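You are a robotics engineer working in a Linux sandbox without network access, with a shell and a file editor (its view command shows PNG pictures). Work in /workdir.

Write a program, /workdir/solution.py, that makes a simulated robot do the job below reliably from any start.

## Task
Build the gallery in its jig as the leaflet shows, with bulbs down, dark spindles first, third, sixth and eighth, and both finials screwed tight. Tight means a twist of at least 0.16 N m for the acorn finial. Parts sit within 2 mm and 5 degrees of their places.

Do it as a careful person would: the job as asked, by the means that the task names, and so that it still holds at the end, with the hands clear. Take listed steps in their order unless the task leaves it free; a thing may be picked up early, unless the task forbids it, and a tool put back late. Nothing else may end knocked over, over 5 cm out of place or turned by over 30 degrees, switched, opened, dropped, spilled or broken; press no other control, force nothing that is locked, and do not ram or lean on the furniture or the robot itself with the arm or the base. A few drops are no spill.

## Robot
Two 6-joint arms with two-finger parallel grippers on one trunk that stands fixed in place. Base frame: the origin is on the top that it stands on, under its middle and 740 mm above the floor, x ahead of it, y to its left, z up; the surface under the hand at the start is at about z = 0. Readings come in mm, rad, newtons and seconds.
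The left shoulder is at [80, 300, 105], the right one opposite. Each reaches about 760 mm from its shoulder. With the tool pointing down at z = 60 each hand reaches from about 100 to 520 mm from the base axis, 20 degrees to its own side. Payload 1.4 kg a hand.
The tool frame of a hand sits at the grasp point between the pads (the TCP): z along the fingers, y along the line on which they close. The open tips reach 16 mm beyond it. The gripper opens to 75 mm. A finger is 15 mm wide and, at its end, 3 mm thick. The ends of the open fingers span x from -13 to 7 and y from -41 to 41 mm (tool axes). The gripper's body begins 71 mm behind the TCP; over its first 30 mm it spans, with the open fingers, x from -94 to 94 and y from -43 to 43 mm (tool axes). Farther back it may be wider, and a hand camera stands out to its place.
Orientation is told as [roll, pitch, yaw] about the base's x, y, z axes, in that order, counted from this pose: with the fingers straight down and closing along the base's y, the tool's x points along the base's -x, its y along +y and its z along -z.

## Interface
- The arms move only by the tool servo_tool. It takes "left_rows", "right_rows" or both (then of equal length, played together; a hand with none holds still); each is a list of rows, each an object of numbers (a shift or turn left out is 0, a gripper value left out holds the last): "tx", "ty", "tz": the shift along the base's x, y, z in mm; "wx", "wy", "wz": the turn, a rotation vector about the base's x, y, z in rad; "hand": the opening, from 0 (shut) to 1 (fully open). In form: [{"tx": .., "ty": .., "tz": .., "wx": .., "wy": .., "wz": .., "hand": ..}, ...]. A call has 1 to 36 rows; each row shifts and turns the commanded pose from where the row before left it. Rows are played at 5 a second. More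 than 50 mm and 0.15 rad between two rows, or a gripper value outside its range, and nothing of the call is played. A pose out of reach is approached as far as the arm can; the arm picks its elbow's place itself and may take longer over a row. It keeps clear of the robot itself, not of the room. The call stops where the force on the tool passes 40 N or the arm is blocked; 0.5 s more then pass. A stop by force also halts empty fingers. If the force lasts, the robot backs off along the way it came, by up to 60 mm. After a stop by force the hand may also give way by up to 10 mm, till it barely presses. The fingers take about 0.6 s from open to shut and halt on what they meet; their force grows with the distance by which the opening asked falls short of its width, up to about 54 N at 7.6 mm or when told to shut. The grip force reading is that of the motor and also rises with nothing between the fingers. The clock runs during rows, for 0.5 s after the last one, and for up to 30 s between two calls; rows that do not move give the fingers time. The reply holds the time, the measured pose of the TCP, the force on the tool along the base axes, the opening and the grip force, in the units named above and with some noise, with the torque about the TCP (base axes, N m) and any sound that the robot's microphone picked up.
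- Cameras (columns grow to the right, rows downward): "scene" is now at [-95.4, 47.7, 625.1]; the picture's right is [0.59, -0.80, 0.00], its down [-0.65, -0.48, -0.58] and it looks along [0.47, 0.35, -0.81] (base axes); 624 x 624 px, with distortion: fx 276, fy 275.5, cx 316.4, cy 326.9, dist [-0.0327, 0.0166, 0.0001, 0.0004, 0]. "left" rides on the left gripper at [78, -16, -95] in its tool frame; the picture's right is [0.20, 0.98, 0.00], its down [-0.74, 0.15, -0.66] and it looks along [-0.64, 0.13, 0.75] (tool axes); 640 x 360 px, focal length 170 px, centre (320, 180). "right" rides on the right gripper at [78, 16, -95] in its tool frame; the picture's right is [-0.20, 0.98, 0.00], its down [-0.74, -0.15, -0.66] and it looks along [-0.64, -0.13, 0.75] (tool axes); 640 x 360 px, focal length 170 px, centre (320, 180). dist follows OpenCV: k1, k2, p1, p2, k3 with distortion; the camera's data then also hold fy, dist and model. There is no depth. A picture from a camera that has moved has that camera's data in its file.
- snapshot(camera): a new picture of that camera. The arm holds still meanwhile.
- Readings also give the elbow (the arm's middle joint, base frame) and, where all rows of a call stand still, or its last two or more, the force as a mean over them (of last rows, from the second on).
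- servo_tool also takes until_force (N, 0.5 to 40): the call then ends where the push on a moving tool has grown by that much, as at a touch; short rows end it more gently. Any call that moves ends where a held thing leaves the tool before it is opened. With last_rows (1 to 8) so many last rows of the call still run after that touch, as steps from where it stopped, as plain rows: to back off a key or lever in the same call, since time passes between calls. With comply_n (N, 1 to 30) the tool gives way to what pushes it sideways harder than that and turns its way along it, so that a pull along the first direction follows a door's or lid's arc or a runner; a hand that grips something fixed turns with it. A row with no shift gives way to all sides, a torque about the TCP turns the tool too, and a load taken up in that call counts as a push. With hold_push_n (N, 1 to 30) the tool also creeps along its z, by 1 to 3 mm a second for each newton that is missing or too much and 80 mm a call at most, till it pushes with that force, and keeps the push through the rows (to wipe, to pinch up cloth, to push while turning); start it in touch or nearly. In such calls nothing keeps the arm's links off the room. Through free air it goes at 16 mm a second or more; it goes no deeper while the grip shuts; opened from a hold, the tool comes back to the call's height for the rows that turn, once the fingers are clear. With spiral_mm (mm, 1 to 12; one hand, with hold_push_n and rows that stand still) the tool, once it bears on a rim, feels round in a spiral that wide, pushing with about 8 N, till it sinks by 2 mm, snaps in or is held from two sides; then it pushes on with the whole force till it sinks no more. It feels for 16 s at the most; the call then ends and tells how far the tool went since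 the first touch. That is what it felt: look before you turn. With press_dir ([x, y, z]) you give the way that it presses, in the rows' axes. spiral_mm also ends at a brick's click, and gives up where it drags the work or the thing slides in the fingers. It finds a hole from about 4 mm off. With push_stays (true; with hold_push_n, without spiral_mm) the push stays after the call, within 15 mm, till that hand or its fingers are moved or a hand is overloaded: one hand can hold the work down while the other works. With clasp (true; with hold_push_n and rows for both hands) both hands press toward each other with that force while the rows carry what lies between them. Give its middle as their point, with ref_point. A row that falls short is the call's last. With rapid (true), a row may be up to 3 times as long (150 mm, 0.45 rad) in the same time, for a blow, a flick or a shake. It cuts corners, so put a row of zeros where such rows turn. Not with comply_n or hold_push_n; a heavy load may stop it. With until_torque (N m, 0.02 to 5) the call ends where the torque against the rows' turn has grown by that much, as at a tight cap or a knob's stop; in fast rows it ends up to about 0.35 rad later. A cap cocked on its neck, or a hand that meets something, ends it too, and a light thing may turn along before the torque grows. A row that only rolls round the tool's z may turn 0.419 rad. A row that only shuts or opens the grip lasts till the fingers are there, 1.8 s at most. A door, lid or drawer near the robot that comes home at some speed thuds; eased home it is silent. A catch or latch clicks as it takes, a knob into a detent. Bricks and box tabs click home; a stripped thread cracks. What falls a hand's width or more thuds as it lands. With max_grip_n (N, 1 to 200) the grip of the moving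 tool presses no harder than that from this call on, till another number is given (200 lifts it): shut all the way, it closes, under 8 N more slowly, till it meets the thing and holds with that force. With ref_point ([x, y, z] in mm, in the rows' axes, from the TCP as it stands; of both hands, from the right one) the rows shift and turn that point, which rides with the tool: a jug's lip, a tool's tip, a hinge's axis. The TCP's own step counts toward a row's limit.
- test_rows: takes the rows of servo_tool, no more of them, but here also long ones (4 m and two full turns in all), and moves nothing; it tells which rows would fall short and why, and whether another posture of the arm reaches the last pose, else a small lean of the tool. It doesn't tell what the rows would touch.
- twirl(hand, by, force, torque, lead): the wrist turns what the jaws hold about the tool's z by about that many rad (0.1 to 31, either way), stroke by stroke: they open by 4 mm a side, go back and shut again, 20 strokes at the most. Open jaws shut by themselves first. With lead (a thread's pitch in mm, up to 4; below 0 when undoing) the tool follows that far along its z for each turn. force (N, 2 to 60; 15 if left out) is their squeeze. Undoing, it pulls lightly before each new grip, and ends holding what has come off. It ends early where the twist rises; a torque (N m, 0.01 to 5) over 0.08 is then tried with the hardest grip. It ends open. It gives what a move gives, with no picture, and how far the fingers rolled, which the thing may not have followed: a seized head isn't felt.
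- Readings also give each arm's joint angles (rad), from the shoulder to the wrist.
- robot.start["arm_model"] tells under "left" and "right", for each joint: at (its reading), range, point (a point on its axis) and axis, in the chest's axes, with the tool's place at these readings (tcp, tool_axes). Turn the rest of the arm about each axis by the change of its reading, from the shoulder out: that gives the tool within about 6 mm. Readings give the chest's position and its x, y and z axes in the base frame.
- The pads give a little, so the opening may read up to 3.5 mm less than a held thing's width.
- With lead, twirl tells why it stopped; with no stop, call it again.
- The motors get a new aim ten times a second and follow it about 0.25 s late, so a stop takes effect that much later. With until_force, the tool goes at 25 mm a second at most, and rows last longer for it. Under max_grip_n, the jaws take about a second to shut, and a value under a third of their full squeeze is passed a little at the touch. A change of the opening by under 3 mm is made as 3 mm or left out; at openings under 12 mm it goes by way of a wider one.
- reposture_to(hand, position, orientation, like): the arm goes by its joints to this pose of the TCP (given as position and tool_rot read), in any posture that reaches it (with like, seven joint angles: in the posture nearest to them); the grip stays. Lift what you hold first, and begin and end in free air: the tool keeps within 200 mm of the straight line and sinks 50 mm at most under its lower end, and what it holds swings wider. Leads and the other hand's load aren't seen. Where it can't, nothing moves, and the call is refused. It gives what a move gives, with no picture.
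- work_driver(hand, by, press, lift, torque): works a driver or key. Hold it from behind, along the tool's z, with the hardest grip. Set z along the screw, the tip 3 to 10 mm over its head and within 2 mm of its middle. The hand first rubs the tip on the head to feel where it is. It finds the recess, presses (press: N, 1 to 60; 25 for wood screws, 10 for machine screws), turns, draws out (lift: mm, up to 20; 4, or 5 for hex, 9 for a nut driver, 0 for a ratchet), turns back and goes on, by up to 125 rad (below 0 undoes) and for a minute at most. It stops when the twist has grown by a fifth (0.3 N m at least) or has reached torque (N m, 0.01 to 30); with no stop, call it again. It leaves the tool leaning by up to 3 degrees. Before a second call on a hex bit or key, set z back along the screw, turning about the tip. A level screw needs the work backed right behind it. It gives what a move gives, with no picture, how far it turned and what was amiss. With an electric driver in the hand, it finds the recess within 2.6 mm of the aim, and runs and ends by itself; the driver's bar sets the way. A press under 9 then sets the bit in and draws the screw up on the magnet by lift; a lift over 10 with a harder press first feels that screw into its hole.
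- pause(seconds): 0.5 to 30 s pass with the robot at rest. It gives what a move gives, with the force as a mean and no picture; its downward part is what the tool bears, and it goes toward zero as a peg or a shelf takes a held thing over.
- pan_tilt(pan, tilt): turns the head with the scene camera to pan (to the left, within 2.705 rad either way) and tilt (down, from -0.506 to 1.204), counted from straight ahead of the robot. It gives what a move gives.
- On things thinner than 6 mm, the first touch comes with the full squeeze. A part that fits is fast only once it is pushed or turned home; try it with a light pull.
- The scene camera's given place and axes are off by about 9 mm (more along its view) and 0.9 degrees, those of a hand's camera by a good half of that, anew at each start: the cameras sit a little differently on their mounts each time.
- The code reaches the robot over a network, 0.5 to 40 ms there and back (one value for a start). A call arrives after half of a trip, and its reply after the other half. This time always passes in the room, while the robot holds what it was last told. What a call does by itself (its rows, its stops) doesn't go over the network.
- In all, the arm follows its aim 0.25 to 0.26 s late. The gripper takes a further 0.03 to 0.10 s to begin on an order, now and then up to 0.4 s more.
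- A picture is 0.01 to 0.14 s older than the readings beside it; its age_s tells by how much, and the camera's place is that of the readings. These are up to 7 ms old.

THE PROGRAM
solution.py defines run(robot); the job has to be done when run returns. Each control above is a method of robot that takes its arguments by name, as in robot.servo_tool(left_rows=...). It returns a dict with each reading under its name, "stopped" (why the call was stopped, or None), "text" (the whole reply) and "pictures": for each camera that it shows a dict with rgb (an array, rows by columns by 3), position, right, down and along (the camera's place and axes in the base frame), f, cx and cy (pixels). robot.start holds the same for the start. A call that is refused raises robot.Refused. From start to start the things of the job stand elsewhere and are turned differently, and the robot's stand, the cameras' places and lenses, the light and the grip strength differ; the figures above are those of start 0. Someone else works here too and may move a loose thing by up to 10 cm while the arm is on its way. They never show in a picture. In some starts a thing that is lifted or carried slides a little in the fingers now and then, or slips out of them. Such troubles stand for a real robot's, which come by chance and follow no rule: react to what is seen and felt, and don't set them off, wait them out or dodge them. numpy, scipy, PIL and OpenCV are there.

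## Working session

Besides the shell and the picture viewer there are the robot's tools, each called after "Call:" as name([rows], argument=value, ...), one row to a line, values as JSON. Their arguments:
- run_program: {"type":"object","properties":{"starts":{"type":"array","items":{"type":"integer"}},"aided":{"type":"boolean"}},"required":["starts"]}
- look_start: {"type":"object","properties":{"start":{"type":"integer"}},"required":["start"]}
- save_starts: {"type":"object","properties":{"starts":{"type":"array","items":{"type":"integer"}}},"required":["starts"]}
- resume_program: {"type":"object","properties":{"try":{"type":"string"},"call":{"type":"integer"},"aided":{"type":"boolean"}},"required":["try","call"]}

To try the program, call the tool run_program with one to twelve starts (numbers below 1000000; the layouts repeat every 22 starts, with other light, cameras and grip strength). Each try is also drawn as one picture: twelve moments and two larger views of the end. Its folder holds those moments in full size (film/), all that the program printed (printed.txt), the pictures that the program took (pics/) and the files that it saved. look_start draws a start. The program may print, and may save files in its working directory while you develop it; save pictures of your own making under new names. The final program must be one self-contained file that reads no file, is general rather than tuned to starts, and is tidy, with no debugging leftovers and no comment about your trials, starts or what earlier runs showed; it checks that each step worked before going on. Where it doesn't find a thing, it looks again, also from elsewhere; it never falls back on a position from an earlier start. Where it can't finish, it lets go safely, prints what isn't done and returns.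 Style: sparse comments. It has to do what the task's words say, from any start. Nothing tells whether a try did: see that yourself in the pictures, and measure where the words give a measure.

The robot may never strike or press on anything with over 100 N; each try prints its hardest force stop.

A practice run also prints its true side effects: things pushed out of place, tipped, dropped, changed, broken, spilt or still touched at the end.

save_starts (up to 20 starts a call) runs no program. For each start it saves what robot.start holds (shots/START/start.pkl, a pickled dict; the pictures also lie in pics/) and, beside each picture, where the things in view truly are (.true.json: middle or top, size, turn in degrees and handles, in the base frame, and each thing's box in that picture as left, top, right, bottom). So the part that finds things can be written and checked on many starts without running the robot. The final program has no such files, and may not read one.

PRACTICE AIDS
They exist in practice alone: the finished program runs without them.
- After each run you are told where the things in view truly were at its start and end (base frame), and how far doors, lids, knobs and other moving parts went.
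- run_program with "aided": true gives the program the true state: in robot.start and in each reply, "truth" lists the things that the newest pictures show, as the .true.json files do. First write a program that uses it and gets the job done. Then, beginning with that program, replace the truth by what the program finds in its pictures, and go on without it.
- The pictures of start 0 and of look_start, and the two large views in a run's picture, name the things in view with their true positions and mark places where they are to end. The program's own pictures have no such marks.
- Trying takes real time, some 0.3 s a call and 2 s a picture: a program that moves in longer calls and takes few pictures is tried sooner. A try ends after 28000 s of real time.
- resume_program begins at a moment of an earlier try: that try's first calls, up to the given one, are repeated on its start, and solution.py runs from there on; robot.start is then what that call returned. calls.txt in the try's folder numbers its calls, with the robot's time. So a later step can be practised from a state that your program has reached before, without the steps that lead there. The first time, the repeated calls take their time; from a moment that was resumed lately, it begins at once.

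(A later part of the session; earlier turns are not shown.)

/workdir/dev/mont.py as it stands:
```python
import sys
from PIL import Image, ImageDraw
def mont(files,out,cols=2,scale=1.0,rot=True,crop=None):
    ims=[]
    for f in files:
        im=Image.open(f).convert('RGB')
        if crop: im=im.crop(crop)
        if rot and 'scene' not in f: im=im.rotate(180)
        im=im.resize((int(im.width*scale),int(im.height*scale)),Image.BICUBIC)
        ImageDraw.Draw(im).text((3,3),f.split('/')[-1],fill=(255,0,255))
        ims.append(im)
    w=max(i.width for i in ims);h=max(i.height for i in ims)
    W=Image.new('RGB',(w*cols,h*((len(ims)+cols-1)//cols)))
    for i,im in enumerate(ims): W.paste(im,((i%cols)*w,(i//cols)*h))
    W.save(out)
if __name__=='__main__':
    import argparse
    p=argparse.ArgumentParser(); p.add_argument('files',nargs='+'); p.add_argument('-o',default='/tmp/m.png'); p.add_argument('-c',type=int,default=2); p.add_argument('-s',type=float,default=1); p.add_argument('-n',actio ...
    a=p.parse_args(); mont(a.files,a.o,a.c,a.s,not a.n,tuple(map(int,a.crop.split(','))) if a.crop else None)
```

```bash
cd /workdir && sed -n 183,272p runs/045_start403/log.txt | cut -c1-200
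```

```text
PLAN post [ 77. 836.  11.] lean 91 left tilt -50 cost 2.9 z [-0.11  0.64 -0.76] yz 0.00 direct 0.2s
  look 65 [336] t499 [-0.6  0.1  0.5  1.  -0.3  2.5] po80 bo94 
  look 66 [339] t501 [-0.1 -0.1 -0.1 -0.6  0.1  0.6] po84 bo100 
  look 67 [346] t514 [ 0.  -0.1 -0.1 10.9  3.3  5.2] ji95 fo72 po66 *po91 st88 sp75 sp82 sp85 sp70 sp70 sp85 sp82 sp76 le100 [ 0.6 -0.1  0.2  1.3 19.7  1.5]
  look 68 [348] t516 [ 0.1  0.  -0.1 -2.1  0.1  1.4] ji97 fo60 po75 *po90 st90 sp83 sp79 sp79 sp73 sp86 sp85 sp77 sp81 le100 [ 0.2 -0.  -0.   0.4  4.2  0.4]
    press [351] to z 189.1 miss [-0.8 -0.6 -1.2 -4.1  9.8  2.3] F [1. 0. 0.] w 21.2
    press [352] to z 182.6 miss [-0.6 -0.5 -0.4 -7.1  9.9  0.2] F [-0. -1.  1.] w 21.2
    press [353] to z 176.9 miss [  3.1  -0.8   5.4   2.5 -28.  -13.3] F [-0. -0.  6.] w 21.2
    press [354] to z 174.4 miss [  4.3  -1.4   6.9   7.5 -41.  -20.5] F [-0. -1.  3.] w 21.2
    press [355] to z 171.9 miss [  5.6  -2.    8.7  11.5 -46.5 -18.2] F [0. 0. 4.] w 21.2
    press [356] to z 183.2 miss [-0.4 -0.7  0.4 -4.2 -0.5  3.2] F [-0. -0. -0.] w 21.2
  look 69 [357] t526 [-0.2 -0.2 -0.5 -0.9  0.5  1.7] ji91 fo56 po89 *po88 st91 sp82 sp75 sp79 sp57 sp74 sp71 sp74 sp85 le100 bo100 [ -1.9   0.1  -2.3  -1.1 -50.5  -1.2]
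    press [358] to z 177.4 miss [  2.6  -2.3   4.4   0.8 -20.8 -16.5] F [-4. -3.  8.] w 21.2
    press [359] to z 184.4 miss [ 0.4 -2.4 -1.7  0.3  4.9 -2.3] F [-2. -1. -2.] w 21.2
  look 70 [360] t529 [-0.2 -0.1  0.2  0.6 -0.7 -1.3] ji88 fo53 po40 *po71 st90 sp51 sp44 sp54 sp41 sp51 sp50 sp51 sp62 le100 bo100 [ 1.6  0.2  1.5 -1.8 40.3 -1.9]
  also 70 [360] t529 [-0.2 -0.1  0.2  0.6 -0.7 -1.2] ji89 fo53 po40 *po74 st91 sp51 sp44 sp54 sp41 sp51 sp50 sp51 sp61 le100 bo100 [ 0.9 -0.  -1.   0.3  3.1 -0.1]
  also 70 [360] t529 [-0.2 -0.1  0.2  0.6 -0.7 -1.2] ji88 fo53 po40 *po70 st91 sp51 sp44 sp54 sp41 sp51 sp50 sp51 sp61 le100 bo100 [-0.  -0.  -0.   0.1  0.  -0.1]
  also 70 [360] t529 [-0.2 -0.1  0.2  0.6 -0.7 -1.2] ji88 fo53 po40 *po71 st91 sp51 sp44 sp54 sp41 sp51 sp50 sp51 sp61 le100 bo100 [-0.  -0.  -0.  -0.  -0.  -0.2]
    press [361] to z 177.9 miss [  2.   -1.1   4.1 -15.4 -26.3  -8.4] F [-2.  1.  2.] w 21.2
    press [362] to z 175.4 miss [  4.5  -3.5   5.6  -5.4 -43.5 -14.9] F [-2. -0.  4.] w 21.2
    press [363] to z 172.9 miss [  6.2  -5.2   7.5 -11.5 -55.  -20.7] F [-2. -5.  6.] w 21.2
    press [364] to z 182.9 miss [ 0.2 -2.1 -0.6 -7.9  1.7  0.2] F [ 0.  1. -3.] w 21.2
  look 71 [365] t536 [-0.5  0.1 -0.3  0.8 -3.1  2.9] ji89 fo55 po91 *po64 st87 sp80 sp78 sp56 sp54 sp71 sp72 sp64 sp82 le100 bo100 [-0.2  0.3 -0.5 -3.1 -9.8 -3.5]
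  also 71 [365] t536 [-0.5  0.1 -0.3  0.9 -3.1  2.9] ji89 fo48 po91 *po78 st87 sp80 sp78 sp56 sp54 sp71 sp71 sp64 sp82 le100 bo100 [ -0.9  -0.   -2.7   0.5 -41.7  -0.4]
  also 71 [365] t536 [-0.5  0.1 -0.3  0.9 -3.1  2.9] ji88 fo48 po91 *po78 st87 sp80 sp78 sp56 sp54 sp71 sp72 sp65 sp82 le100 bo100 [ -1.8  -0.1  -2.2   1.6 -49.7   1. ]
  also 71 [365] t536 [-0.5  0.1 -0.3  0.9 -3.1  2.9] ji89 fo48 po91 *po83 st87 sp80 sp78 sp56 sp54 sp71 sp72 sp64 sp82 le100 bo100 [ -1.1  -0.2  -3.2   1.7 -50.7   0.7]
    press [366] to z 176.5 miss [  3.3  -1.5   5.4  -0.2 -24.4 -15.4] F [-2. -3.  7.] w 21.2
    press [367] to z 174.0 miss [  4.4  -3.    7.    0.8 -45.1 -21.6] F [-1.  0.  2.] w 21.2
    press [368] to z 171.5 miss [  6.   -3.9   8.9  -3.  -60.8 -20.5] F [-2. -3.  4.] w 21.2
    press [369] to z 182.9 miss [-0.5 -1.2 -0.2 -6.3 -0.5  3.4] F [-2. -1. -2.] w 21.2
  look 72 [370] t543 [-0.6  0.4 -0.1 -1.  -0.9  0.9] ji90 fo61 po59 *po84 st89 sp60 sp59 sp59 sp45 sp68 sp49 sp51 sp60 le100 bo90 [ -0.3   0.   -0.8   0.  -12.7  -1.6]
    press [371] to z 177.4 miss [  2.1  -2.8   4.8 -11.7 -20.9 -11.2] F [-3. -3.  7.] w 21.2
    press [372] to z 174.9 miss [  5.3  -6.    6.2 -12.5 -46.2 -20.8] F [-2. -5.  5.] w 21.2
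    press [373] to z 172.4 miss [  6.6  -8.7   7.7 -26.  -66.1 -31.8] F [-2. -6.  6.] w 21.2
    press [374] to z 182.7 miss [  0.2  -2.8  -0.3  -9.5  -1.6 -12.2] F [-3. -6.  4.] w 21.2
  look 73 [375] t549 [ 0.3 -0.1  0.   2.4 -0.6  1.9] ji87 fo54 po17 *po85 st93 sp38 sp31 sp45 sp19 sp58 sp41 sp42 sp68 le100 bo100 [ -0.5  -0.   -1.    0.3 -18.4  -0.5]
    press [376] to z 177.0 miss [  2.6  -2.5   4.7  -1.1 -22.2 -11.6] F [-1. -1.  5.] w 21.2
    press [377] to z 174.5 miss [  4.8  -4.6   6.4  -8.5 -46.8 -25. ] F [-1. -4.  4.] w 21.2
    press [378] to z 172.0 miss [  6.9  -6.8   8.  -11.3 -60.9 -28. ] F [-2. -2.  4.] w 21.2
    press [379] to z 182.3 miss [  0.5  -2.2   0.1  -1.5   4.3 -14.4] F [-3. -5.  2.] w 21.2
  look 74 [380] t554 [-0.1 -0.2 -0.   1.5 -0.2 -1. ] ji90 fo58 po53 *po79 st92 sp51 sp48 sp54 sp36 sp66 sp51 sp50 sp66 le100 bo91 [ 0.2 -0.2 -0.1  1.9  1.6  1.3]
    press [381] to z 177.0 miss [  2.2  -1.7   4.6  -0.  -20.3 -11.7] F [-2.  0.  5.] w 21.2
    press [382] to z 174.5 miss [  4.9  -3.3   6.4   2.4 -41.1 -21.1] F [1. 1. 3.] w 21.2
    press [383] to z 172.0 miss [  6.   -4.5   8.4  -5.  -57.1 -28.1] F [-1. -5.  5.] w 21.2
    press [384] to z 183.0 miss [-0.5 -1.5 -0.6 -6.7  2.8 -0.4] F [-1. -3.  1.] w 21.2
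  look 75 [385] t560 [ 0.1  0.5 -0.2 -0.6 -0.5  1.4] ji88 fo56 po20 *po86 st90 sp42 sp33 sp44 sp25 sp43 sp54 sp46 sp60 le100 bo91 [ -0.7   0.1  -1.2  -0.8 -24.8  -2.2]
    press [386] to z 176.7 miss [  2.7  -3.5   4.7  -8.4 -17.3 -16.3] F [-2. -3.  6.] w 21.2
    press [387] to z 174.2 miss [  4.9  -7.    5.8 -11.9 -45.8 -29.5] F [ 1. -1.  3.] w 21.2
    press [388] to z 171.7 miss [  6.8 -10.1   7.7 -22.7 -67.5 -43. ] F [-3. -8.  7.] w 21.2
    press [389] to z 181.8 miss [  1.2  -3.8   0.1   7.    4.6 -20.3] F [-2. -5.  3.] w 21.2
  look 76 [390] t566 [ 0.  -0.2  0.2  2.2 -1.6 -1.1] ji85 fo57 po22 *po73 st92 sp40 sp31 sp40 sp26 sp37 sp39 sp46 sp43 le100 bo100 [ -0.4  -0.   -0.7   0.5 -16.3   0.2]
  also 76 [390] t566 [ 0.  -0.2  0.2  2.4 -1.6 -1. ] ji85 fo57 po22 *po75 st94 sp40 sp31 sp40 sp26 sp37 sp39 sp46 sp43 le100 bo100 [ -0.2  -0.1  -1.1   1.3 -17.7  -0.3]
  also 76 [390] t566 [ 0.  -0.2  0.1  2.3 -1.6 -1. ] ji85 fo57 po22 *po72 st93 sp40 sp31 sp40 sp26 sp37 sp39 sp46 sp43 le100 bo100 [ -0.5  -0.1  -1.1   1.2 -21.8   0.7]
  also 76 [390] t566 [ 0.  -0.2  0.1  2.3 -1.6 -1. ] ji85 fo57 po22 *po75 st93 sp40 sp31 sp40 sp26 sp37 sp39 sp46 sp43 le100 bo100 [ -0.3  -0.1  -1.4   1.6 -21.8   0.3]
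    press [391] to z 176.6 miss [  2.8  -1.8   5.3   0.8 -21.9 -17.4] F [-1. -0.  5.] w 21.2
    press [392] to z 174.1 miss [  4.   -3.1   6.4   0.9 -38.7 -24.9] F [-2. -2.  2.] w 21.2
    press [393] to z 171.6 miss [  5.   -4.5   8.4   0.  -51.1 -30.5] F [-1. -1.  6.] w 21.2
    press [394] to z 182.2 miss [-1.  -1.7  0.1  5.9  8.  -7.8] F [-1. -4.  1.] w 21.2
  look 77 [395] t572 [-1.  -0.2 -0.8  0.8 -2.1  1.5] ji86 fo72 po88 *po79 st92 sp79 sp78 sp45 sp56 sp65 sp72 sp49 sp65 le100 bo82 [ 0.1 -0.  -0.1  0.3  0.7 -0.3]
    press [396] to z 176.3 miss [  2.3  -3.    4.8   0.8 -24.  -17. ] F [-3. -1.  6.] w 21.2
    press [397] to z 173.8 miss [  4.9  -5.3   6.   -5.7 -48.9 -31.7] F [-2. -5.  5.] w 21.2
    press [398] to z 171.3 miss [  6.8  -7.6   7.7 -14.8 -61.1 -35.8] F [-1. -2.  4.] w 21.2
    press [399] to z 181.4 miss [  0.5  -2.6   0.1  -0.1   4.2 -13.3] F [-2. -4.  1.] w 21.2
  look 78 [400] t578 [ 0.3  0.3  0.1  1.2 -0.9  0.3] ji86 fo57 po14 *po80 st91 sp36 sp25 sp44 sp17 sp34 sp38 sp47 sp56 le100 bo100 [ -1.1   0.2  -1.6  -1.  -36.4  -4.2]
    press [401] to z 175.9 miss [  2.5  -3.4   4.7   2.8 -12.4 -24.4] F [-2. -4.  6.] w 21.2
    press [402] to z 173.4 miss [  4.8  -7.    6.2   9.6 -36.6 -43.4] F [-4. -4.  5.] w 21.2
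    press [403] to z 170.9 miss [  7.  -10.2   8.    6.6 -51.5 -58.5] F [-4. -7.  8.] w 21.2
    press [404] to z 181.0 miss [  1.   -4.2   0.6  17.9   3.9 -22.8] F [-4. -4.  2.] w 21.2
  look 79 [405] t584 [-1.2  0.  -0.1  1.6 -3.   1. ] ji80 fo59 po75 *po75 st91 sp58 sp78 sp47 sp55 sp58 sp47 sp52 sp52 le100 bo82 [ 0.1 -0.3 -0.2  3.2 -2.7  3.3]
    press [406] to z 176.2 miss [  2.5  -1.5   4.9   6.2 -18.  -17.1] F [-1.  0.  3.] w 21.2
    press [407] to z 173.7 miss [  3.7  -2.6   6.2   5.7 -37.3 -23.6] F [-0. -2.  3.] w 21.2
    press [408] to z 171.2 miss [  4.5  -3.5   8.2   4.4 -50.8 -26.1] F [-1. -1.  5.] w 21.2
    press [409] to z 181.7 miss [ -0.6  -1.5  -0.3   9.2   7.3 -10.4] F [-4. -4.  2.] w 21.2
  look 80 [410] t590 [ 0.6  0.3 -0.  -0.  -0.2  0.9] ji85 fo55 po33 *po86 st89 sp42 sp32 sp44 sp31 sp42 sp43 sp33 sp48 le100 bo100 [ -0.6  -0.   -1.1   1.  -23.1  -0.4]
    press [411] to z 175.7 miss [  2.2  -3.8   5.    0.9 -13.1 -23.8] F [-1. -4.  6.] w 21.2
    press [412] to z 173.2 miss [  5.3  -7.7   6.1   9.8 -38.6 -44.7] F [-2. -3.  5.] w 21.2
    press [413] to z 170.7 miss [  6.9 -11.    7.9   1.6 -53.1 -58.8] F [-2. -5.  5.] w 21.2
    press [414] to z 180.8 miss [  0.7  -4.2   0.6  13.7   4.2 -21. ] F [-5. -4. -1.] w 21.2
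  look 81 [415] t596 [ 0.2 -0.1  0.2  1.5 -1.6 -1. ] ji83 fo58 po30 *po86 st92 sp40 sp30 sp41 sp26 sp53 sp30 sp54 sp50 le100 bo100 [ -0.5  -0.1  -1.2   1.3 -27.1   1. ]
    press [416] to z 182.7 miss [  1.2  -3.1   0.1  33.7  21.6 -29. ] F [-1. -5.  2.] w 21.2
  look 82 [419] t600 [ 0.6 -0.   0.7  5.5  3.4  2.3] ji88 fo73 po83 st82 sp72 sp78 sp79 sp74 sp77 sp80 sp81 sp60 le97 
  look 83 [422] t606 [ 0.5 -0.1  0.1  0.9 -0.3 -3.2] ji86 fo58 po60 po23 st90 sp98 sp81 sp85 sp92 sp79 sp93 sp74 sp80 le65 bo100 
  look 84 [424] t608 [-0.1  0.   0.1  1.3  1.3  0.9] ji87 fo57 po64 po30 st90 sp95 sp76 sp84 sp95 sp81 sp90 sp86 sp79 le66 bo92 
  look 85 [426] t610 [-1.5  1.2 -0.2 -6.   1.7  0.8] ji76 fo54 to89 po70 po23 fi92 st88 sp94 sp72 sp95 sp79 sp87 sp89 sp76 sp86 le82 bo100 
SEEKOVER post highest 79 views 3 70 71 71 68 57 53 43 40 44 41 43 42 35 32 33 29 27 -> [0.31 0.21 0.01]
LETGO post left 79.0 [0.31 0.21 0.01] match 0.23
CHECKPOINT end post 1 call 426 t 610
  look 86 [428] t614 [ 0.8 -0.4 -0.   1.  -1.4  1.6] ji87 fo76 po75 st96 sp83 sp93 sp80 sp90 sp72 sp67 sp94 sp52 le66 bo100 
  look 87 [430] t617 [ 0.5 -0.5 -0.  -0.4 -1.1 -2.5] ji89 fo75 to99 po75 po70 fi77 fi58 st97 sp83 sp58 sp76 sp85 sp68 sp88 sp90 sp65 le95 bo83 
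  look 88 [432] t620 [ 0.5  0.4 -0.3  2.2  1.1 -3.7] ji86 fo67 to66 po67 fi68 sp69 sp63 sp86 sp77 sp83 sp92 sp72 le86 bo79 
```

```bash
cd /workdir && cat src/h_scout.py; cat dev/exp_base.py | head -120; cat dev/full.py
```

```text
# ---------------------------------------------------------------- looking about

# Bearing from straight ahead to the arm's own side, radius, height, tilt, roll, sway and opening.
SURVEY = {'left': [(0, 280, 210, 0.35, 0, 0, 75), (-0.9, 300, 210, 0.35, -0.7, 0, 30), (-0.7, 300, 210, 0.35, 1.2, -0.3, 75),
                   (-0.1, 320, 210, 0.4, -1.3, 0.3, 50), (0.2, 230, 290, 0.8, -0.3, 0, 75), (0.6, 300, 210, 0.35, -1.2, 0, 50),
                   (0.7, 380, 200, 0.42, 0.4, 0, 30), (0.9, 200, 200, 0.3, 0, 0, 75), (1.3, 380, 200, 0.42, 0.2, 0, 75),
                   (1.7, 330, 210, 0.35, -1.1, 0.3, 50)],
          'right': [(0, 280, 210, 0.35, 0, 0, 75), (-0.9, 300, 210, 0.35, -0.7, 0, 30), (-0.7, 300, 210, 0.35, 1.2, -0.3, 75),
                    (-0.4, 230, 290, 0.8, -0.3, 0, 75), (-0.1, 320, 210, 0.4, -1.3, 0.3, 50)]}
PARK = {'left': (1.0, 220, 220, 0.45, 0, 0), 'right': (0, 240, 450, 1.3, 0, 0)}
GONE, OLD_VIEWS = 0.45, 13


def stance(side, bearing, radius, z, tilt, roll, sway):
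    R = turn(Z * bearing * side)
    return pose(base_of(side) + R @ X * radius + Z * z, R @ turn(Y * -tilt) @ turn(X * sway * side) @ turn(Z * roll * side) @ DOWN)


def outlooks(arm, room, spot, aside, distance):
    """Free poses of a hand that points at a spot, or else beyond it, the best first."""
    bearing = heading(spot - base_of(arm.side))
    for beyond, more, share, tilt in product((0, 50, 100), (0, 50, 100), (1, 0.6, 0.3, 0), np.arange(0.25, 1.05, 0.1)):
        R, aim = turn(Z * (bearing + aside * share)) @ turn(Y * -tilt) @ DOWN, spot + turn(Z * bearing) @ X * beyond
        H = pose(aim - R[:, 2] * (more + max(distance, (110 - spot[2]) / np.cos(tilt))), R)
        if leeway(arm.aim(H)) > 0.06 and room.hand_clearance(H, arm.side, FULL_OPEN) > 20:
            yield H


def rating(sights):
    """The mean match over some sights."""
    match, share = np.array([*sights, (0, 0.05)]).T
    return match @ share / share.sum()


class Scout:
    """Moves the arms through free air and keeps track of where things are."""

    def __init__(self, robot):
        self.robot, self.world = robot, World()
        self.arms = [Arm(robot, self.world, name) for name in ('left', 'right')]
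        self.active = self.arms[0]

    def new(self, kind):
        return self.world.enlist(Thing(kind))

    def known(self, *but):
        return [t for t in self.world.things if t.arm is None and t not in but]

    def room(self, arm, *but, more=()):
        return Room([*self.known(*but), *more], [other for other in self.arms if other not in (arm, self.active)])

    def park(self, arm):
        self.travel(arm, stance(arm.side, *PARK[arm.name]))

    def use(self, arm):
        """Parks the other arm. An arm's first pictures tell how it truly stands."""
        if arm is not self.active:
            self.park(self.active)
            self.active = arm
        if not arm.ready:
            sights = [sight for view in self.sweep(arm) for sight in self.world.review(view, self.known() + [None]).values()]
            arm.ready = rating(sights) > SEEN

    def try_travel(self, arm, T, width=None):
        """Returns whether there was a free way to T."""
        goal, width = arm.aim(T), width if arm.held is None else None
        load = [] if arm.held is None else [carry(arm.held.T, arm.held.shape.cloud[::2])]
        legs = leeway(goal) > 0 and route(arm, self.room(arm), goal, {round(width or arm.width), round(arm.width)}, load)
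        for k, leg in enumerate(legs or []):
            if leg and not arm.follow(leg, 1 if 0 < k < len(legs) - 1 else 0.7, width=width if k == 1 else None):
                raise Trouble('the arm was stopped on its way')
        if legs:
            arm.relax()
        return bool(legs)

    def travel(self, arm, T, width=None):
        if not self.try_travel(arm, T, width):
            raise Trouble('there is no free way for the arm')

    def study(self, view):
        seen = self.world.absorb(view, self.world.things)
        for thing in self.world.things:
            thing.match, thing.share = seen.get(thing, (0, 0))
        return view

    def look(self, arm):
        return self.study(arm.snapshot())

    def shown(self, base):
        """Whether the last picture shows a thing, and what sits on it, where they are believed to be."""
        return rating((t.match, t.share) for t in self.known() if t.base is base) > GONE

    def glance(self, arm, base):
        """The same for a new picture, without learning from it: the same view over again tells nothing new."""
        memory = self.world.remember()
        self.look(arm)
        there = self.shown(base)
        self.world.recall(memory)
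        return there

    def sweep(self, arm):
        """Pictures of the whole table from high above it."""
        return [arm.snapshot() for *way, width in SURVEY[arm.name] if self.try_travel(arm, stance(arm.side, *way), width)]

    def peek(self, arm, spot, asides, distance=110):
        """Pictures of a spot from close by, each from as far to that side as the arm can go."""
        views = []
        for aside in asides:
            with suppress(Trouble):
                if any(self.try_travel(arm, H, FULL_OPEN) for H in outlooks(arm, self.room(arm), spot, aside, distance)):
                    views.append(self.look(arm))
        return views

    def pick_out(self, thing, views, wanted, ends=np.maximum):
        """Gives a thing the pose that fits the views best. Returns its match and share in each view."""
        world, thing.T = self.world, None
        for view in views:
            world.review(view, [])
            mask_known(view, self.known())
        before, tried, best = world.remember(), [], (0, world.remember(), {})
        for merit, T, cov in search(thing.kind, views, self.known(), wanted, world.rng, ends):
            middle = carry(T, thing.shape.middle)
            if len(tried) < 4 and all(norm(middle - other) > 10 or abs(T[:3, 2] @ axis) < 0.9 for other, axis in tried):
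                tried.append((middle, T[:3, 2]))
                world.put(thing, T, cov)
                sights = {view: sight for view in views for sight in world.review(view, [thing]).values()}
                score = rating(sights.values()) + 2 * merit
                if score > best[0] and abs(thing.middle[2] - middle[2]) < 6:
                    best = score, world.remember(), sights
                world.recall(before)
        world.recall(best[1])
        return best[2]

    def find(self, arm, thing, views, wanted=on_table):
        """Seeks a thing in the views, and makes sure of it from close by. The newest pictures join the views."""
        refused = [around(a, 25) for a, b in combinations(thing.blanks, 2) if norm(a - b) < 25]
        small = thing.kind in SMALL

        def left_over(points):
            return np.all([on_table(points), wanted(points), *(~near(points) for near in refused)], axis=0)

        for _ in range(4 if views else 0):
            sights = self.pick_out(thing, views, left_over)
            if thing.T is None or not small and rating(sights.values()) > 0.7:
                break
            spot, thing.T = thing.middle, None
            close = self.peek(arm, spot, (-0.8, 0, 0.8), 110 if small else 190)
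            views[OLD_VIEWS:] = close
            # A finial is nearly a ball: what lies beyond one of its ends must not decide which way it points.
            ends = np.minimum if thing.kind == 'finial' else np.maximum
            sights = self.pick_out(thing, views, around(spot, 35 if small else 70), ends)
            close = [view for view in close if view in sights]
            bonus = max(roundness(thing.shape, thing.T[None], close)[0], 0) - 0.12 if small and close else 0
            if rating(sorted(sights[view] for view in close)[-2:]) + bonus > SEEN:
                break
            thing.T = None
            refused.append(around(spot, 25))
        return thing.T is not None

    def find_from_above(self, things):
        """Finds large things with the head's camera."""
        view = View(self.robot.snapshot(camera='scene')['pictures']['scene'])
        for thing in things:
            for _, T, _ in search(thing.kind, [view], self.known(), on_table, self.world.rng)[:1]:
                self.world.put(thing, T, doubt(18, 0.2, 0.001, 0.025))

    def locate(self, thing):
        """Finds a thing anew: near where it was last seen, else farther about, else all over the table and with either arm."""
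        arm, spot = self.active, thing.last_seen
        if spot is not None:
            spot = np.r_[spot[:2], 20]
            views = self.peek(arm, spot, (-1, -0.3, 0.3, 1), 190)
            if self.find(arm, thing, views, around(spot, 170)):
                return
            ring = spot + 190 * spokes(8)
            views = views[:4] + [view for point in ring[on_table(ring)] for view in self.peek(arm, point, [0], 150)]
            if self.find(arm, thing, views, around(spot, 330)):
                return
        for arm in (arm, *(other for other in self.arms if other is not arm and arm.held is None), arm):
            self.use(arm)
            if self.find(arm, thing, self.sweep(arm)):
                return
        raise Trouble(f'the {thing.kind} is not to be found')

    def trace(self, base):
        """Finds a jig or a stand anew, with all that sits on it."""
        world, old = self.world, base.T
        base.cargo = [(t, inv(old) @ t.T) for t in self.known(base) if t.base is base]
        base.lose()
        for rider, _ in base.cargo:
            rider.T = None
        try:
            self.locate(base)
        finally:
            if base.T is None:
                base.T = old
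            if base.T[:3, 0] @ old[:3, 0] < 0:
                base.T = base.T @ flat(0, 0, 0, np.pi)
            for rider, local in base.cargo:
                world.put(rider, base.T @ local, doubt(0.7, 0.3, 0.01, 0.005), on=rider.on)
            base.cargo = ()


LOG=open("log.txt","w",buffering=1); _print=print
def print(*a,file=None,**k): _print(*a,file=LOG,**k)
class Spy:
    def __init__(s,robot): s._r=robot; s.start=robot.start; s.Refused=robot.Refused; s.n=0; s.truth=robot.start.get('truth'); s.t=0
    def __getattr__(s,name):
        if name.startswith('_'): raise AttributeError(name)
        f=getattr(s._r,name)
        def call(**k):
            r=f(**k); s.n+=1; s.t=r.get('time',s.t)
            if 'truth' in r: s.truth=r['truth']
            if r.get('stopped'): print('  [%d] stopped:'%s.n,r['stopped'])
            for l in r['text'].split('\n'):
                if l and not l.startswith(('left_','right_','time','chest','head pan','left joints allow','right joints allow','stopped','picture','left picture','right picture')) and name!='snapshot': print('  [%d]'%s.n,l[:300])
            return r
        return call
class Pk(pickle.Pickler):
    def persistent_id(s,o):
        if isinstance(o,Spy): return ('spy',)
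        if isinstance(o,View): return ('none',)
        if isinstance(o,Shape):
            for k,v in SHAPES.items():
                if v is o: return ('shape',k)
        if isinstance(o,type) and globals().get(o.__name__) is o and o.__module__==Spy.__module__: return ('cls',o.__name__)
class Up(pickle.Unpickler):
    def persistent_load(s,p): return s.spy if p[0]=='spy' else None if p[0]=='none' else SHAPES[p[1]] if p[0]=='shape' else globals()[p[1]]
def save(job,name):
    with open(name.replace(' ','_')+'.pkl','wb') as f: Pk(f).dump((job.robot.n,job))
    print('CHECKPOINT',name,'call',job.robot.n,'t %.0f'%job.robot.t)
checkpoint=save
def restore(robot,path):
    u=Up(open(path,'rb')); u.spy=Spy(robot); u.spy.n,job=u.load()
    for a in job.arms:
        if robot is not None and a.name+'_position' in robot.start: a.read(robot.start)
    return job
DUMP=[True]; NL=[0,None]; _study=Scout.study; MR=np.array([1,1,1,1e3,1e3,1e3])
def dev_study(s,v):
    if NL[1] is not v and DUMP[0]:
        with open('st%03d.pk'%(NL[0]+1),'wb') as f: Pk(f).dump((s.robot.n,(s,cv2.imencode('.png',v.rgb)[1],v.f,v.centre,v.T,v.arm,v.state)))
    a=v.arm; C0=a.camera()[0]; h0=a.held and a.held.T; _study(s,v); again=NL[1] is v; NL[0]+=not again; NL[1]=v
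    print('  %s %d [%d] t%.0f'%('also' if again else 'look',NL[0],s.robot.n,s.robot.t),(gap(C0,v.T)*MR).round(1),' '.join('%s%s%.0f'%('*'*(t is a.held),t.kind[:2],t.match*100) for t in s.world.things if t.share>.05),'' if a.held is None else (gap(h0,a.held.T)*MR).round(1))
    if not again: cv2.imwrite('ov%03d.jpg'%NL[0],overlay(v,s.world)[...,::-1])
    return v
Scout.study=dev_study
_pick=Scout.pick_out
def dev_pick(s,t,views,wanted,*a):
    t0=time.process_time(); r=_pick(s,t,views,wanted,*a)
    print('PICK',t.kind,'none' if t.T is None else '%s axis %s lean %.0f rating %.2f'%(t.middle.round(),t.T[:3,2 if t.kind in SMALL else 0],np.degrees(lean(t.T)),rating(r.values())),' '.join('%.0f'%(100*m) for m,_ in r.values()),'%.1fs'%(time.process_time()-t0)); return r
Scout.pick_out=dev_pick
_plan=Hands.plan
def dev_plan(s,t,seat,v):
    t0=time.process_time(); a,g,S,to=r=_plan(s,t,seat,v); H=t.T@S@g.T
    print('PLAN',t.kind,t.middle.round(),'lean %.0f'%np.degrees(lean(t.T)),a.name,'tilt %.0f cost %.1f'%(np.degrees(g.tilt),g.cost),'z',H[:3,2],'yz %.2f'%H[2,1],'direct' if to is seat else 'STOP %s %s'%(to.T[:3,3].round(),to.T[:3,2]),'%.1fs'%(time.process_time()-t0)); return r
Hands.plan=dev_plan
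_go=Arm.go
def dev_go(a,T,step=15,**k):
    r=_go(a,T,step,**k)
    if step==2.5: print('    press [%d] to z %.1f miss'%(a.robot.n,T[2,3]),(gap(T,a.tool)*MR).round(1),'F',a.force.round(),'w',a.width)
    return r
Arm.go=dev_go
_let=Hands.let_go
def dev_let(s,a,seat,S,left):
    print('BIAS %.1f'%sys._getframe(1).f_locals['bias']) if sys._getframe(1).f_locals['bias'] else 0
    t=a.held; _let(s,a,seat,S,left); print('LETGO',t.kind,'left %.1f'%left,'lost' if t.T is None else np.round(seat.misfit(t),2),'match %.2f'%t.match)
Hands.let_go=dev_let
_sw=Builder.stroke_for
def dev_sw(s,f,seat):
    a,g,p,q=r=_sw(s,f,seat); print('STROKE',a.name,'tilt %.0f span %.2f'%(np.degrees(g.tilt),p-q)); return r
Builder.stroke_for=dev_sw
_play=Arm.play
def dev_play(a,poses,width=None,**k):
    r=_play(a,poses,width,**k); f=sys._getframe(2)
    if sys._getframe(1).f_code.co_name=='swing_to' and a.width<32:
        L=f.f_locals; tw=a.torque[2]+np.cross(a.tool[:3,3]-L['seat'].T[:3,3],a.force)[2]/1000
        print('   screw [%d] az %.2f twist %.3f prev excess %.3f z %.2f lift %.1f'%(a.robot.n,L['angle']-L['step'],tw,L['excess'][-1],L['height'],L['lift']),a.force,a.width,'tips %.1f'%(carry(inv(L['seat'].T)@a.tool,FINGER_TIP)[:,2].min()))
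    return r
Arm.play=dev_play
LIMIT=[99]
class Enough(Exception): pass
def wrap_step(name):
    f=getattr(Builder,name)
    def g(s,t,seat):
        st=[x for x in s.steps if x.seat is seat]
        if st and sum(x.part is not None for x in s.steps)>=LIMIT[0]: raise Enough()
        f(s,t,seat)
        if st: st[0].part=t; save(s,st[0].name)
    setattr(Builder,name,g)
wrap_step('install'); wrap_step('fasten')
_ins=Builder.inspect
def dev_ins(s):
    _ins(s); print('INSPECT',' | '.join('%s %s'%(x.name[0]+x.name[-1],'-' if x.part is None else '%.1f %.1f'%x.seat.misfit(x.part)[:2]) for x in s.steps))
Builder.inspect=dev_ins
_ver=Hands.verify
def dev_ver(s,a,t):
    r=_ver(s,a,t); print('VERIFY',t.kind,r,'%.2f'%t.match); return r
Hands.verify=dev_ver
def timed(f):
    def g(*a,**k):
        t=time.process_time(); r=f(*a,**k); t=time.process_time()-t
        if t>1.5: print('   slow',f.__name__,'%.1f'%t)
        return r
    return g
route=timed(route)
def get(job,kind): return [t for t in job.world.things if t.kind==kind]
def tell(job,word):
    for t in job.robot.truth or []:
        if word in t['name']: print('   truth',t['name'],t['centre'],t.get('yaw'),t.get('tilt'))
def say(a,tag): print('  ',tag,'tool',a.tool[:3,3],'lag',gap(a.sent,a.reading)[:3],'F',a.force,'M',a.torque,'w',a.width,a.reply[a.name+'_grasp_force'])
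_try=Scout.try_travel
def dev_try(s,a,T,width=None):
    r=_try(s,a,T,width)
    if not r:
        print('   no way to',T[:3,3],T[:3,2],'q',a.aim(T))
        with open('noway%d.pk'%s.robot.n,'wb') as f: Pk(f).dump((s.robot.n,(s,a,T,width)))
    return r
Scout.try_travel=dev_try
QLOG=open('q.txt','w',buffering=1)
_play3=_play
def _play(a,poses,width=None,**k):
    r=_play3(a,poses,width,**k)
    if r and 'left_joint angles' in a.reply: QLOG.write(' '.join('%.5f'%x for x in (a.robot.n,a.side,*joints(a.sent,a.side),*a.q,*a.force,*a.torque,*a.sense,*a.reply[a.name+'_joint angles']))+'\n')
RESUME=None
LIMIT[0]=99
UNDO=False
def undo_test(J):
    for st in J.stages[-1]:
        f,seat=st.part,st.seat
        if f is None: continue
        a,g,first,last=J.stroke_for(f,seat)
        def at(an,lift=0): H=seat.T@flat(0,0,1+lift,an)@g.T; return a.eased(H,H[:3,3])
        J.travel(a,at(last,rise_over(f,at(last))),39); J.look(a); a.go(at(last),step=8); J.look(a); a.go(at(last)); a.grip(0); out=[]
        for an in np.arange(last+.07,min(last+2.2,first),.07):
            a.go(at(an)); out.append(a.torque[2]+np.cross(a.tool[:3,3]-seat.T[:3,3],a.force)[2]/1000)
        print('UNDO',st.name,np.array(out)); a.grip(39); a.go(at(an,35))
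def run(robot):
    import os; print("ENV",{k:v for k,v in os.environ.items() if "THREAD" in k},cv2.getNumThreads())
    J=restore(robot,RESUME) if RESUME else Builder(Spy(robot))
    try:
        if not RESUME: J.survey(); save(J,'survey')
        J.build()
        if UNDO: undo_test(J)
    except Enough: pass
    except Trouble as e:
        import traceback; traceback.print_exc(file=LOG); _print('FAILED',e)
    J.withdraw()
    _print('done',sum(s.part is not None for s in J.steps),'t',J.robot.t)
```

```bash
cd /workdir && cat src/a_geometry.py | sed -n 95,249p; grep -n "GRIPS\|STEEP\|class Grip" -A3 src/f_planner.py | head -90
```

```text
def spokes(count):
    return np.array([turn(Z * (k + 0.5) * 2 * np.pi / count)[:, 0] for k in range(count)])


# ---------------------------------------------------------------- shapes

class Shape:
    """Boxes and turned profiles, with the edges that a camera sees of them."""
    RIM, HOLE, CREASE, UNSEEN = range(4)
    WEIGHT = np.array([1, 1, 0.35, 0], np.float32)

    def __init__(self, boxes=(), blocks=(), lathes=(), holes=(), lines=(), drums=(), bulk=(), step=6.0):
        self.boxes = [np.array(b, float) for b in (*boxes, *blocks)]
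        self.lathes = [(x * X + y * Y, np.array(profile, float)) for x, y, profile in lathes]
        self.step, marks, bands, skin = step, [], [], []
        for box, i, a, b in product(self.boxes[:len(boxes)], range(3), (0, 1), (0, 1)):
            j, k = (i + 1) % 3, (i + 2) % 3
            ends = box.copy()
            ends[:, j], ends[:, k] = box[a, j], box[b, k]
            marks += self.line(*ends, EYE[j] * (2 * a - 1), EYE[k] * (2 * b - 1))
        for line in lines:
            marks += self.line(*np.array(line, float))
        for x, y, z, r, up in holes:
            marks += self.ring(np.array([x, y, z]), r, (0, up), (0, up), self.HOLE)
        for centre, profile in self.lathes:
            steps = np.diff(profile, axis=0)
            normals = unit(steps[:, ::-1] * [1, -1])
            for i, n in enumerate(normals):
                bend = np.linalg.det(normals[i - 1:i + 1]) if i else 0
                if bend > 0.3:
                    kind = self.CREASE if bend > 0.85 else self.UNSEEN
                    marks += self.ring(centre + Z * profile[i, 1], profile[i, 0], normals[i - 1], n, kind)
                count = int(np.ceil(norm(steps[i]) / 3)) if n[0] > 0.2 else 0
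                bands += [[*centre[:2], *(profile[i] + steps[i] * (k + 0.5) / count), *n] for k in range(count)]
                count = int(np.ceil(norm(steps[i]) / 6))
                rings = [profile[i] + steps[i] * (k + 0.5) / count for k in range(count)]
                skin += [[*(centre + r * e + z * Z), *(n[0] * e + n[1] * Z)] for r, z in rings for e in spokes(12) if r > 4]
        self.marks, self.bands = np.array(marks).reshape(-1, 13), np.array(bands).reshape(-1, 6)
        self.skin = np.array(skin, np.float32)
        self.solids = np.array([[*b.mean(0), *(b[1] - b[0]) / 2, 0] for b in self.boxes + list(np.array(bulk))]
                               + [[x, y, (lo + hi) / 2, r, r, (hi - lo) / 2, 1] for x, y, r, lo, hi in drums])
        rounds = [(x, y, z, r) for x, y, r, lo, hi in drums for z in np.linspace(lo, hi, int((hi - lo) / 10) + 2)]
        self.cloud = np.array([m[:3] for m in marks] + [
            (x + r * np.cos(a), y + r * np.sin(a), z) for x, y, z, r in rounds for a in np.arange(6) * np.pi / 3])
        self.count = int(np.where(self.marks[:, 12] == self.UNSEEN, 0.4, 1).sum()) + 2 * len(bands)
        self.middle = (self.cloud.min(0) + self.cloud.max(0)) / 2
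        self.radius = norm(self.cloud - self.middle).max()

    def line(self, p, q, a, b):
        length = norm(q - p)
        count = int(max(1, min(length, 9 * np.sqrt(length)) / self.step))
        return [[*(p + (q - p) * (k + 0.5) / count), *unit(q - p), *a, *b, self.CREASE] for k in range(count)]

    def ring(self, centre, r, a, b, kind):
        sense = a[1] if kind == self.HOLE else 1
        return [[*(centre + r * e), *np.cross(Z, e) * sense, *(a[0] * e + a[1] * Z), *(b[0] * e + b[1] * Z), kind]
                for e in spokes(int(np.clip(r * 2.2, 10, 24)))]

    def edges(self, eye, every=1):
        """For one eye or many: edge points and the normals of their sight planes, both as columns, and their kinds."""
        marks, bands = self.marks[::every].astype(eye.dtype), self.bands[::every].astype(eye.dtype)
        points, tangent, a, b = np.split(marks[:, :12], 4, axis=1)
        sight, rim = eye[..., None] - points.T.copy(), marks[:, 12] != self.HOLE
        x, y, z = np.moveaxis(sight / np.sqrt((sight * sight).sum(-2, keepdims=True)), -2, 0)
        fa, fb, outside = (x * u + y * v + z * w for u, v, w in (a.T, b.T, np.cross(a + b, tangent).T))
        (u, v, w), sign = tangent.T, np.copysign(1, outside * rim + ~rim)
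        kind = np.where(np.minimum(fa, fb) > 0, marks[:, 12].astype(int), self.RIM)
        kind[np.maximum(fa, fb) < np.where(rim, 0.08, 0.25)] = self.UNSEEN
        out = [(points.T + 0 * sight, np.stack([v * z - w * y, w * x - u * z, u * y - v * x], -2) * sign[..., None, :], kind)]
        x, y, r, z, nr, nz = bands.T
        ex, ey, ez = eye[..., :1] - x, eye[..., 1:2] - y, eye[..., 2:] - z
        far = np.sqrt(ex * ex + ey * ey) + 1e-6
        c = np.clip((nr * r - nz * ez) / (nr * far), -1, 1)
        for s in (-np.sqrt(1 - c * c), np.sqrt(1 - c * c)):
            u, v = (ex * c - ey * s) / far, (ey * c + ex * s) / far
            out.append((np.stack([x + r * u, y + r * v, z + 0 * u], -2), np.stack([nr * u, nr * v, nz + 0 * u], -2),
                        np.where(np.abs(c) < 0.95, self.RIM, self.UNSEEN)))
        return [np.concatenate(part, -1) for part in zip(*out)]

    def hides(self, eye, points, grow=-0.25):
        far, ray = norm(points - eye) - 0.5, unit(points - eye)
        ray[np.abs(ray) < 1e-9] = 1e-9
        hidden = np.zeros(len(points), bool)
        for lo, hi in self.boxes:
            a, b = (lo - grow - eye) / ray, (hi + grow - eye) / ray
            enter, leave = np.minimum(a, b).max(1), np.maximum(a, b).min(1)
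            hidden |= (enter < leave) & (enter < far) & (leave > 0)
        for centre, profile in self.lathes:
            e, level = eye - centre, ray[:, 0] ** 2 + ray[:, 1] ** 2
            mid = -(ray[:, :2] @ e[:2]) / level
            half = np.sqrt(np.maximum(((profile[:, 0].max() + grow) ** 2 - e[:2] @ e[:2]) / level + mid ** 2, 0))
            a, b = (profile[0, 1] - grow - e[2]) / ray[:, 2], (profile[-1, 1] + grow - e[2]) / ray[:, 2]
            enter = np.maximum(np.maximum(mid - half, np.minimum(a, b)), 0)
            leave = np.minimum(np.minimum(mid + half, np.maximum(a, b)), far)
            i = np.nonzero(enter < leave)[0]
            if len(i):
                depth = enter[i, None] + (leave - enter)[i, None] * np.linspace(0.02, 0.98, 14)
                p = e + depth[..., None] * ray[i, None]
                wall = np.interp(p[..., 2], profile[1:-1, 1], profile[1:-1, 0]) + grow
                hidden[i] |= (norm(p[..., :2]) < wall).any(1)
        return hidden


JIG_TOP, BOARD_TOP, RACK_TOP = 26.0, 9.0, 21.0
FOOT_HIGH, TOP_HIGH, POST_HIGH, ROD_HIGH, TENON = 20.0, 16.0, 60.0, 106.0, 9.0
HOLES = (np.arange(8) - 3.5) * 28
RODS = (-127.0, 127.0)
RACK_HOLES = list(product((-100, -45, 10, 65), (0, 75)))


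def slab(x, y, lo, hi):
    return (-x, -y, lo), (x, y, hi)


def jig_shape():
    top, inner, outer, tip, end, back = 34.5, 18.4, 31.3, 109.5, 145.5, 158.5
    blocks, lines = [], []
    for s, t in product((-1, 1), (-1, 1)):
        for a, b in (((tip, inner), (back, outer)), ((end, 0), (back, inner))):
            blocks.append(np.sort([(s * a[0], t * a[1], JIG_TOP), (s * b[0], t * b[1], top)], axis=0))
        path = np.array([(end, 0), (end, inner), (tip, inner), (tip, outer), (back, outer), (back, 0)]) * [s, t]
        for a, b, n in zip(path, path[1:], (-s * X, -t * Y, -s * X, t * Y, s * X)):
            lines += [((*a, top), (*b, top), n, Z), ((*a, JIG_TOP), (*b, JIG_TOP), n, -Z)]
    return Shape(boxes=[slab(back, 100, 0, JIG_TOP)], blocks=blocks, lines=lines)


def leaflet_shape():
    corners = np.array([(-210, -96, 2), (210, -96, 2), (210, 42, 264), (-210, 42, 264)], float)
    face = unit(np.cross(X, corners[2] - corners[1]))
    lines = [(a, b, face, 0.1 * unit(np.cross(b - a, face)) - face) for a, b in zip(corners, np.roll(corners, -1, 0))]
    return Shape(lines=lines, bulk=[((-212, 23 * k - 98, 0), (212, 96, 44 * k + 46)) for k in range(6)], step=9)


BOARD = slab(164.7, 144.7, 0, BOARD_TOP)
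ROD = [(0, 20), (2.7, 20), (2.7, 105.5), (0, 105.5)]
SPINDLE = [(0, 0), (3.9, 0), (3.9, 9), (7.3, 9.01), (7.3, 13.8), (4.4, 17.8), (8.1, 23.6), (8.1, 31.6), (6.4, 42),
           (4.7, 49), (6.2, 54.5), (6.9, 58.7), (6.9, 68.9), (3.9, 68.91), (3.9, 77.3), (0, 77.3)]
POST = [(0, 0), (11.7, 0), (11.7, 12.4), (9.3, 15), (9.7, 30), (9.3, 45), (11.7, 47.6), (11.7, 59.8), (0, 59.8)]
FINIAL = [(0, 0), (12, 0), (13.7, 1.8), (13.7, 13.6), (10.8, 15.3), (11.3, 19), (9.7, 24), (6, 28.3), (0, 31.7)]
SHAPES = {
    'jig': jig_shape(),
    'leaflet': leaflet_shape(),
    'board': Shape(boxes=[BOARD], step=9),
    'stand': Shape(boxes=[BOARD] + [((-124.6, y - 16, BOARD_TOP), (90, y + 16, RACK_TOP)) for y in (0, 75)], step=8),
    'foot rail': Shape(boxes=[slab(144.9, 17.6, 0, 19.7)], lathes=[(x, 0, ROD) for x in RODS],
                       holes=[(x, 0, FOOT_HIGH, 4.1, 1) for x in HOLES], drums=[(x, 0, 3, 20, ROD_HIGH) for x in RODS]),
    'top rail': Shape(boxes=[slab(144.7, 14.4, 0, 15.7)], holes=[(x, 0, TOP_HIGH, 3, 1) for x in RODS]),
    'spindle': Shape(lathes=[(0, 0, SPINDLE)], drums=[(0, 0, 4.2, 0, 78), (0, 0, 7.3, 9, 69), (0, 0, 8.5, 22, 38)]),
    'post': Shape(lathes=[(0, 0, POST)], holes=[(0, 0, POST_HIGH, 3, 1), (0, 0, 0, 3, -1)], drums=[(0, 0, 12, 0, 60)]),
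    'finial': Shape(lathes=[(0, 0, FINIAL)], holes=[(0, 0, 0, 3, -1)],
                    drums=[(0, 0, 14, 0, 15), (0, 0, 11.5, 15, 24), (0, 0, 7, 24, 32)]),
}


105:class Grip:
106-    """A way to hold a thing: the tool's pose in its frame, tilted in the fingers' plane, and the width there."""
107-
108-    def __init__(self, height, width, tilt, pad, floor=-99.0, along=0.0, cost=0.0):
--
119:STEEP, SLANTED = np.radians(np.arange(-30, 51, 10)), np.radians(np.arange(-160, 161, 10))
120:GRIPS = {
121:    'foot rail': [Grip(9, 36, t, 10, 4, x, abs(x) / 15) for t in STEEP for x in (0, -50, 50)],
122:    'top rail': [Grip(8, 30, t, 10, 3, x, abs(x) / 15) for t in STEEP for x in (0, -50, 50, -90, 90)],
123:    'spindle': [Grip(62, 14, t, 10) for t in STEEP] + [Grip(62, 14, t, 13, cost=2) for t in SLANTED]
124-    + [Grip(28, 16.5, t, 13, cost=4) for t in SLANTED if 0.8 < abs(t) < 2.3],
125-    'post': [Grip(53, 24, t, pad, cost=(pad - 9) / 2) for t in SLANTED[5:-5] for pad in (9, 12)],
126:    'finial': [Grip(8, 28, t, 10, 2.5) for t in STEEP] + [Grip(8, 28, t, pad, cost=pad / 2 - 4) for t in SLANTED for pad in (10, 13)],
127-}
128-WIDE, AJAR = 13, 7
129-
--
131:TURNS = {kind: np.array([flat(0, 0, 0, a) for a in np.arange(0, 6.28, np.pi if 'rail' in kind else np.pi / 12)]) for kind in GRIPS}
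132-SYMMETRIES = {**TURNS, 'post': np.vstack([TURNS['post'], pose(Z * POST[-1][1], DOWN) @ TURNS['post']])}
133-
134-
```

```bash
cd /workdir && python dev/mont.py runs/045_start403/ov068.jpg runs/045_start403/ov069.jpg runs/045_start403/ov073.jpg runs/045_start403/ov081.jpg -c 2 -s 1.0 -o /tmp/m.png; ls runs/045_start403/pics | head -5; ls runs/045_start403/pics | wc -l
```

```text
000_left.json
000_left.png
000_right.json
000_right.png
000_scene.json
360
```

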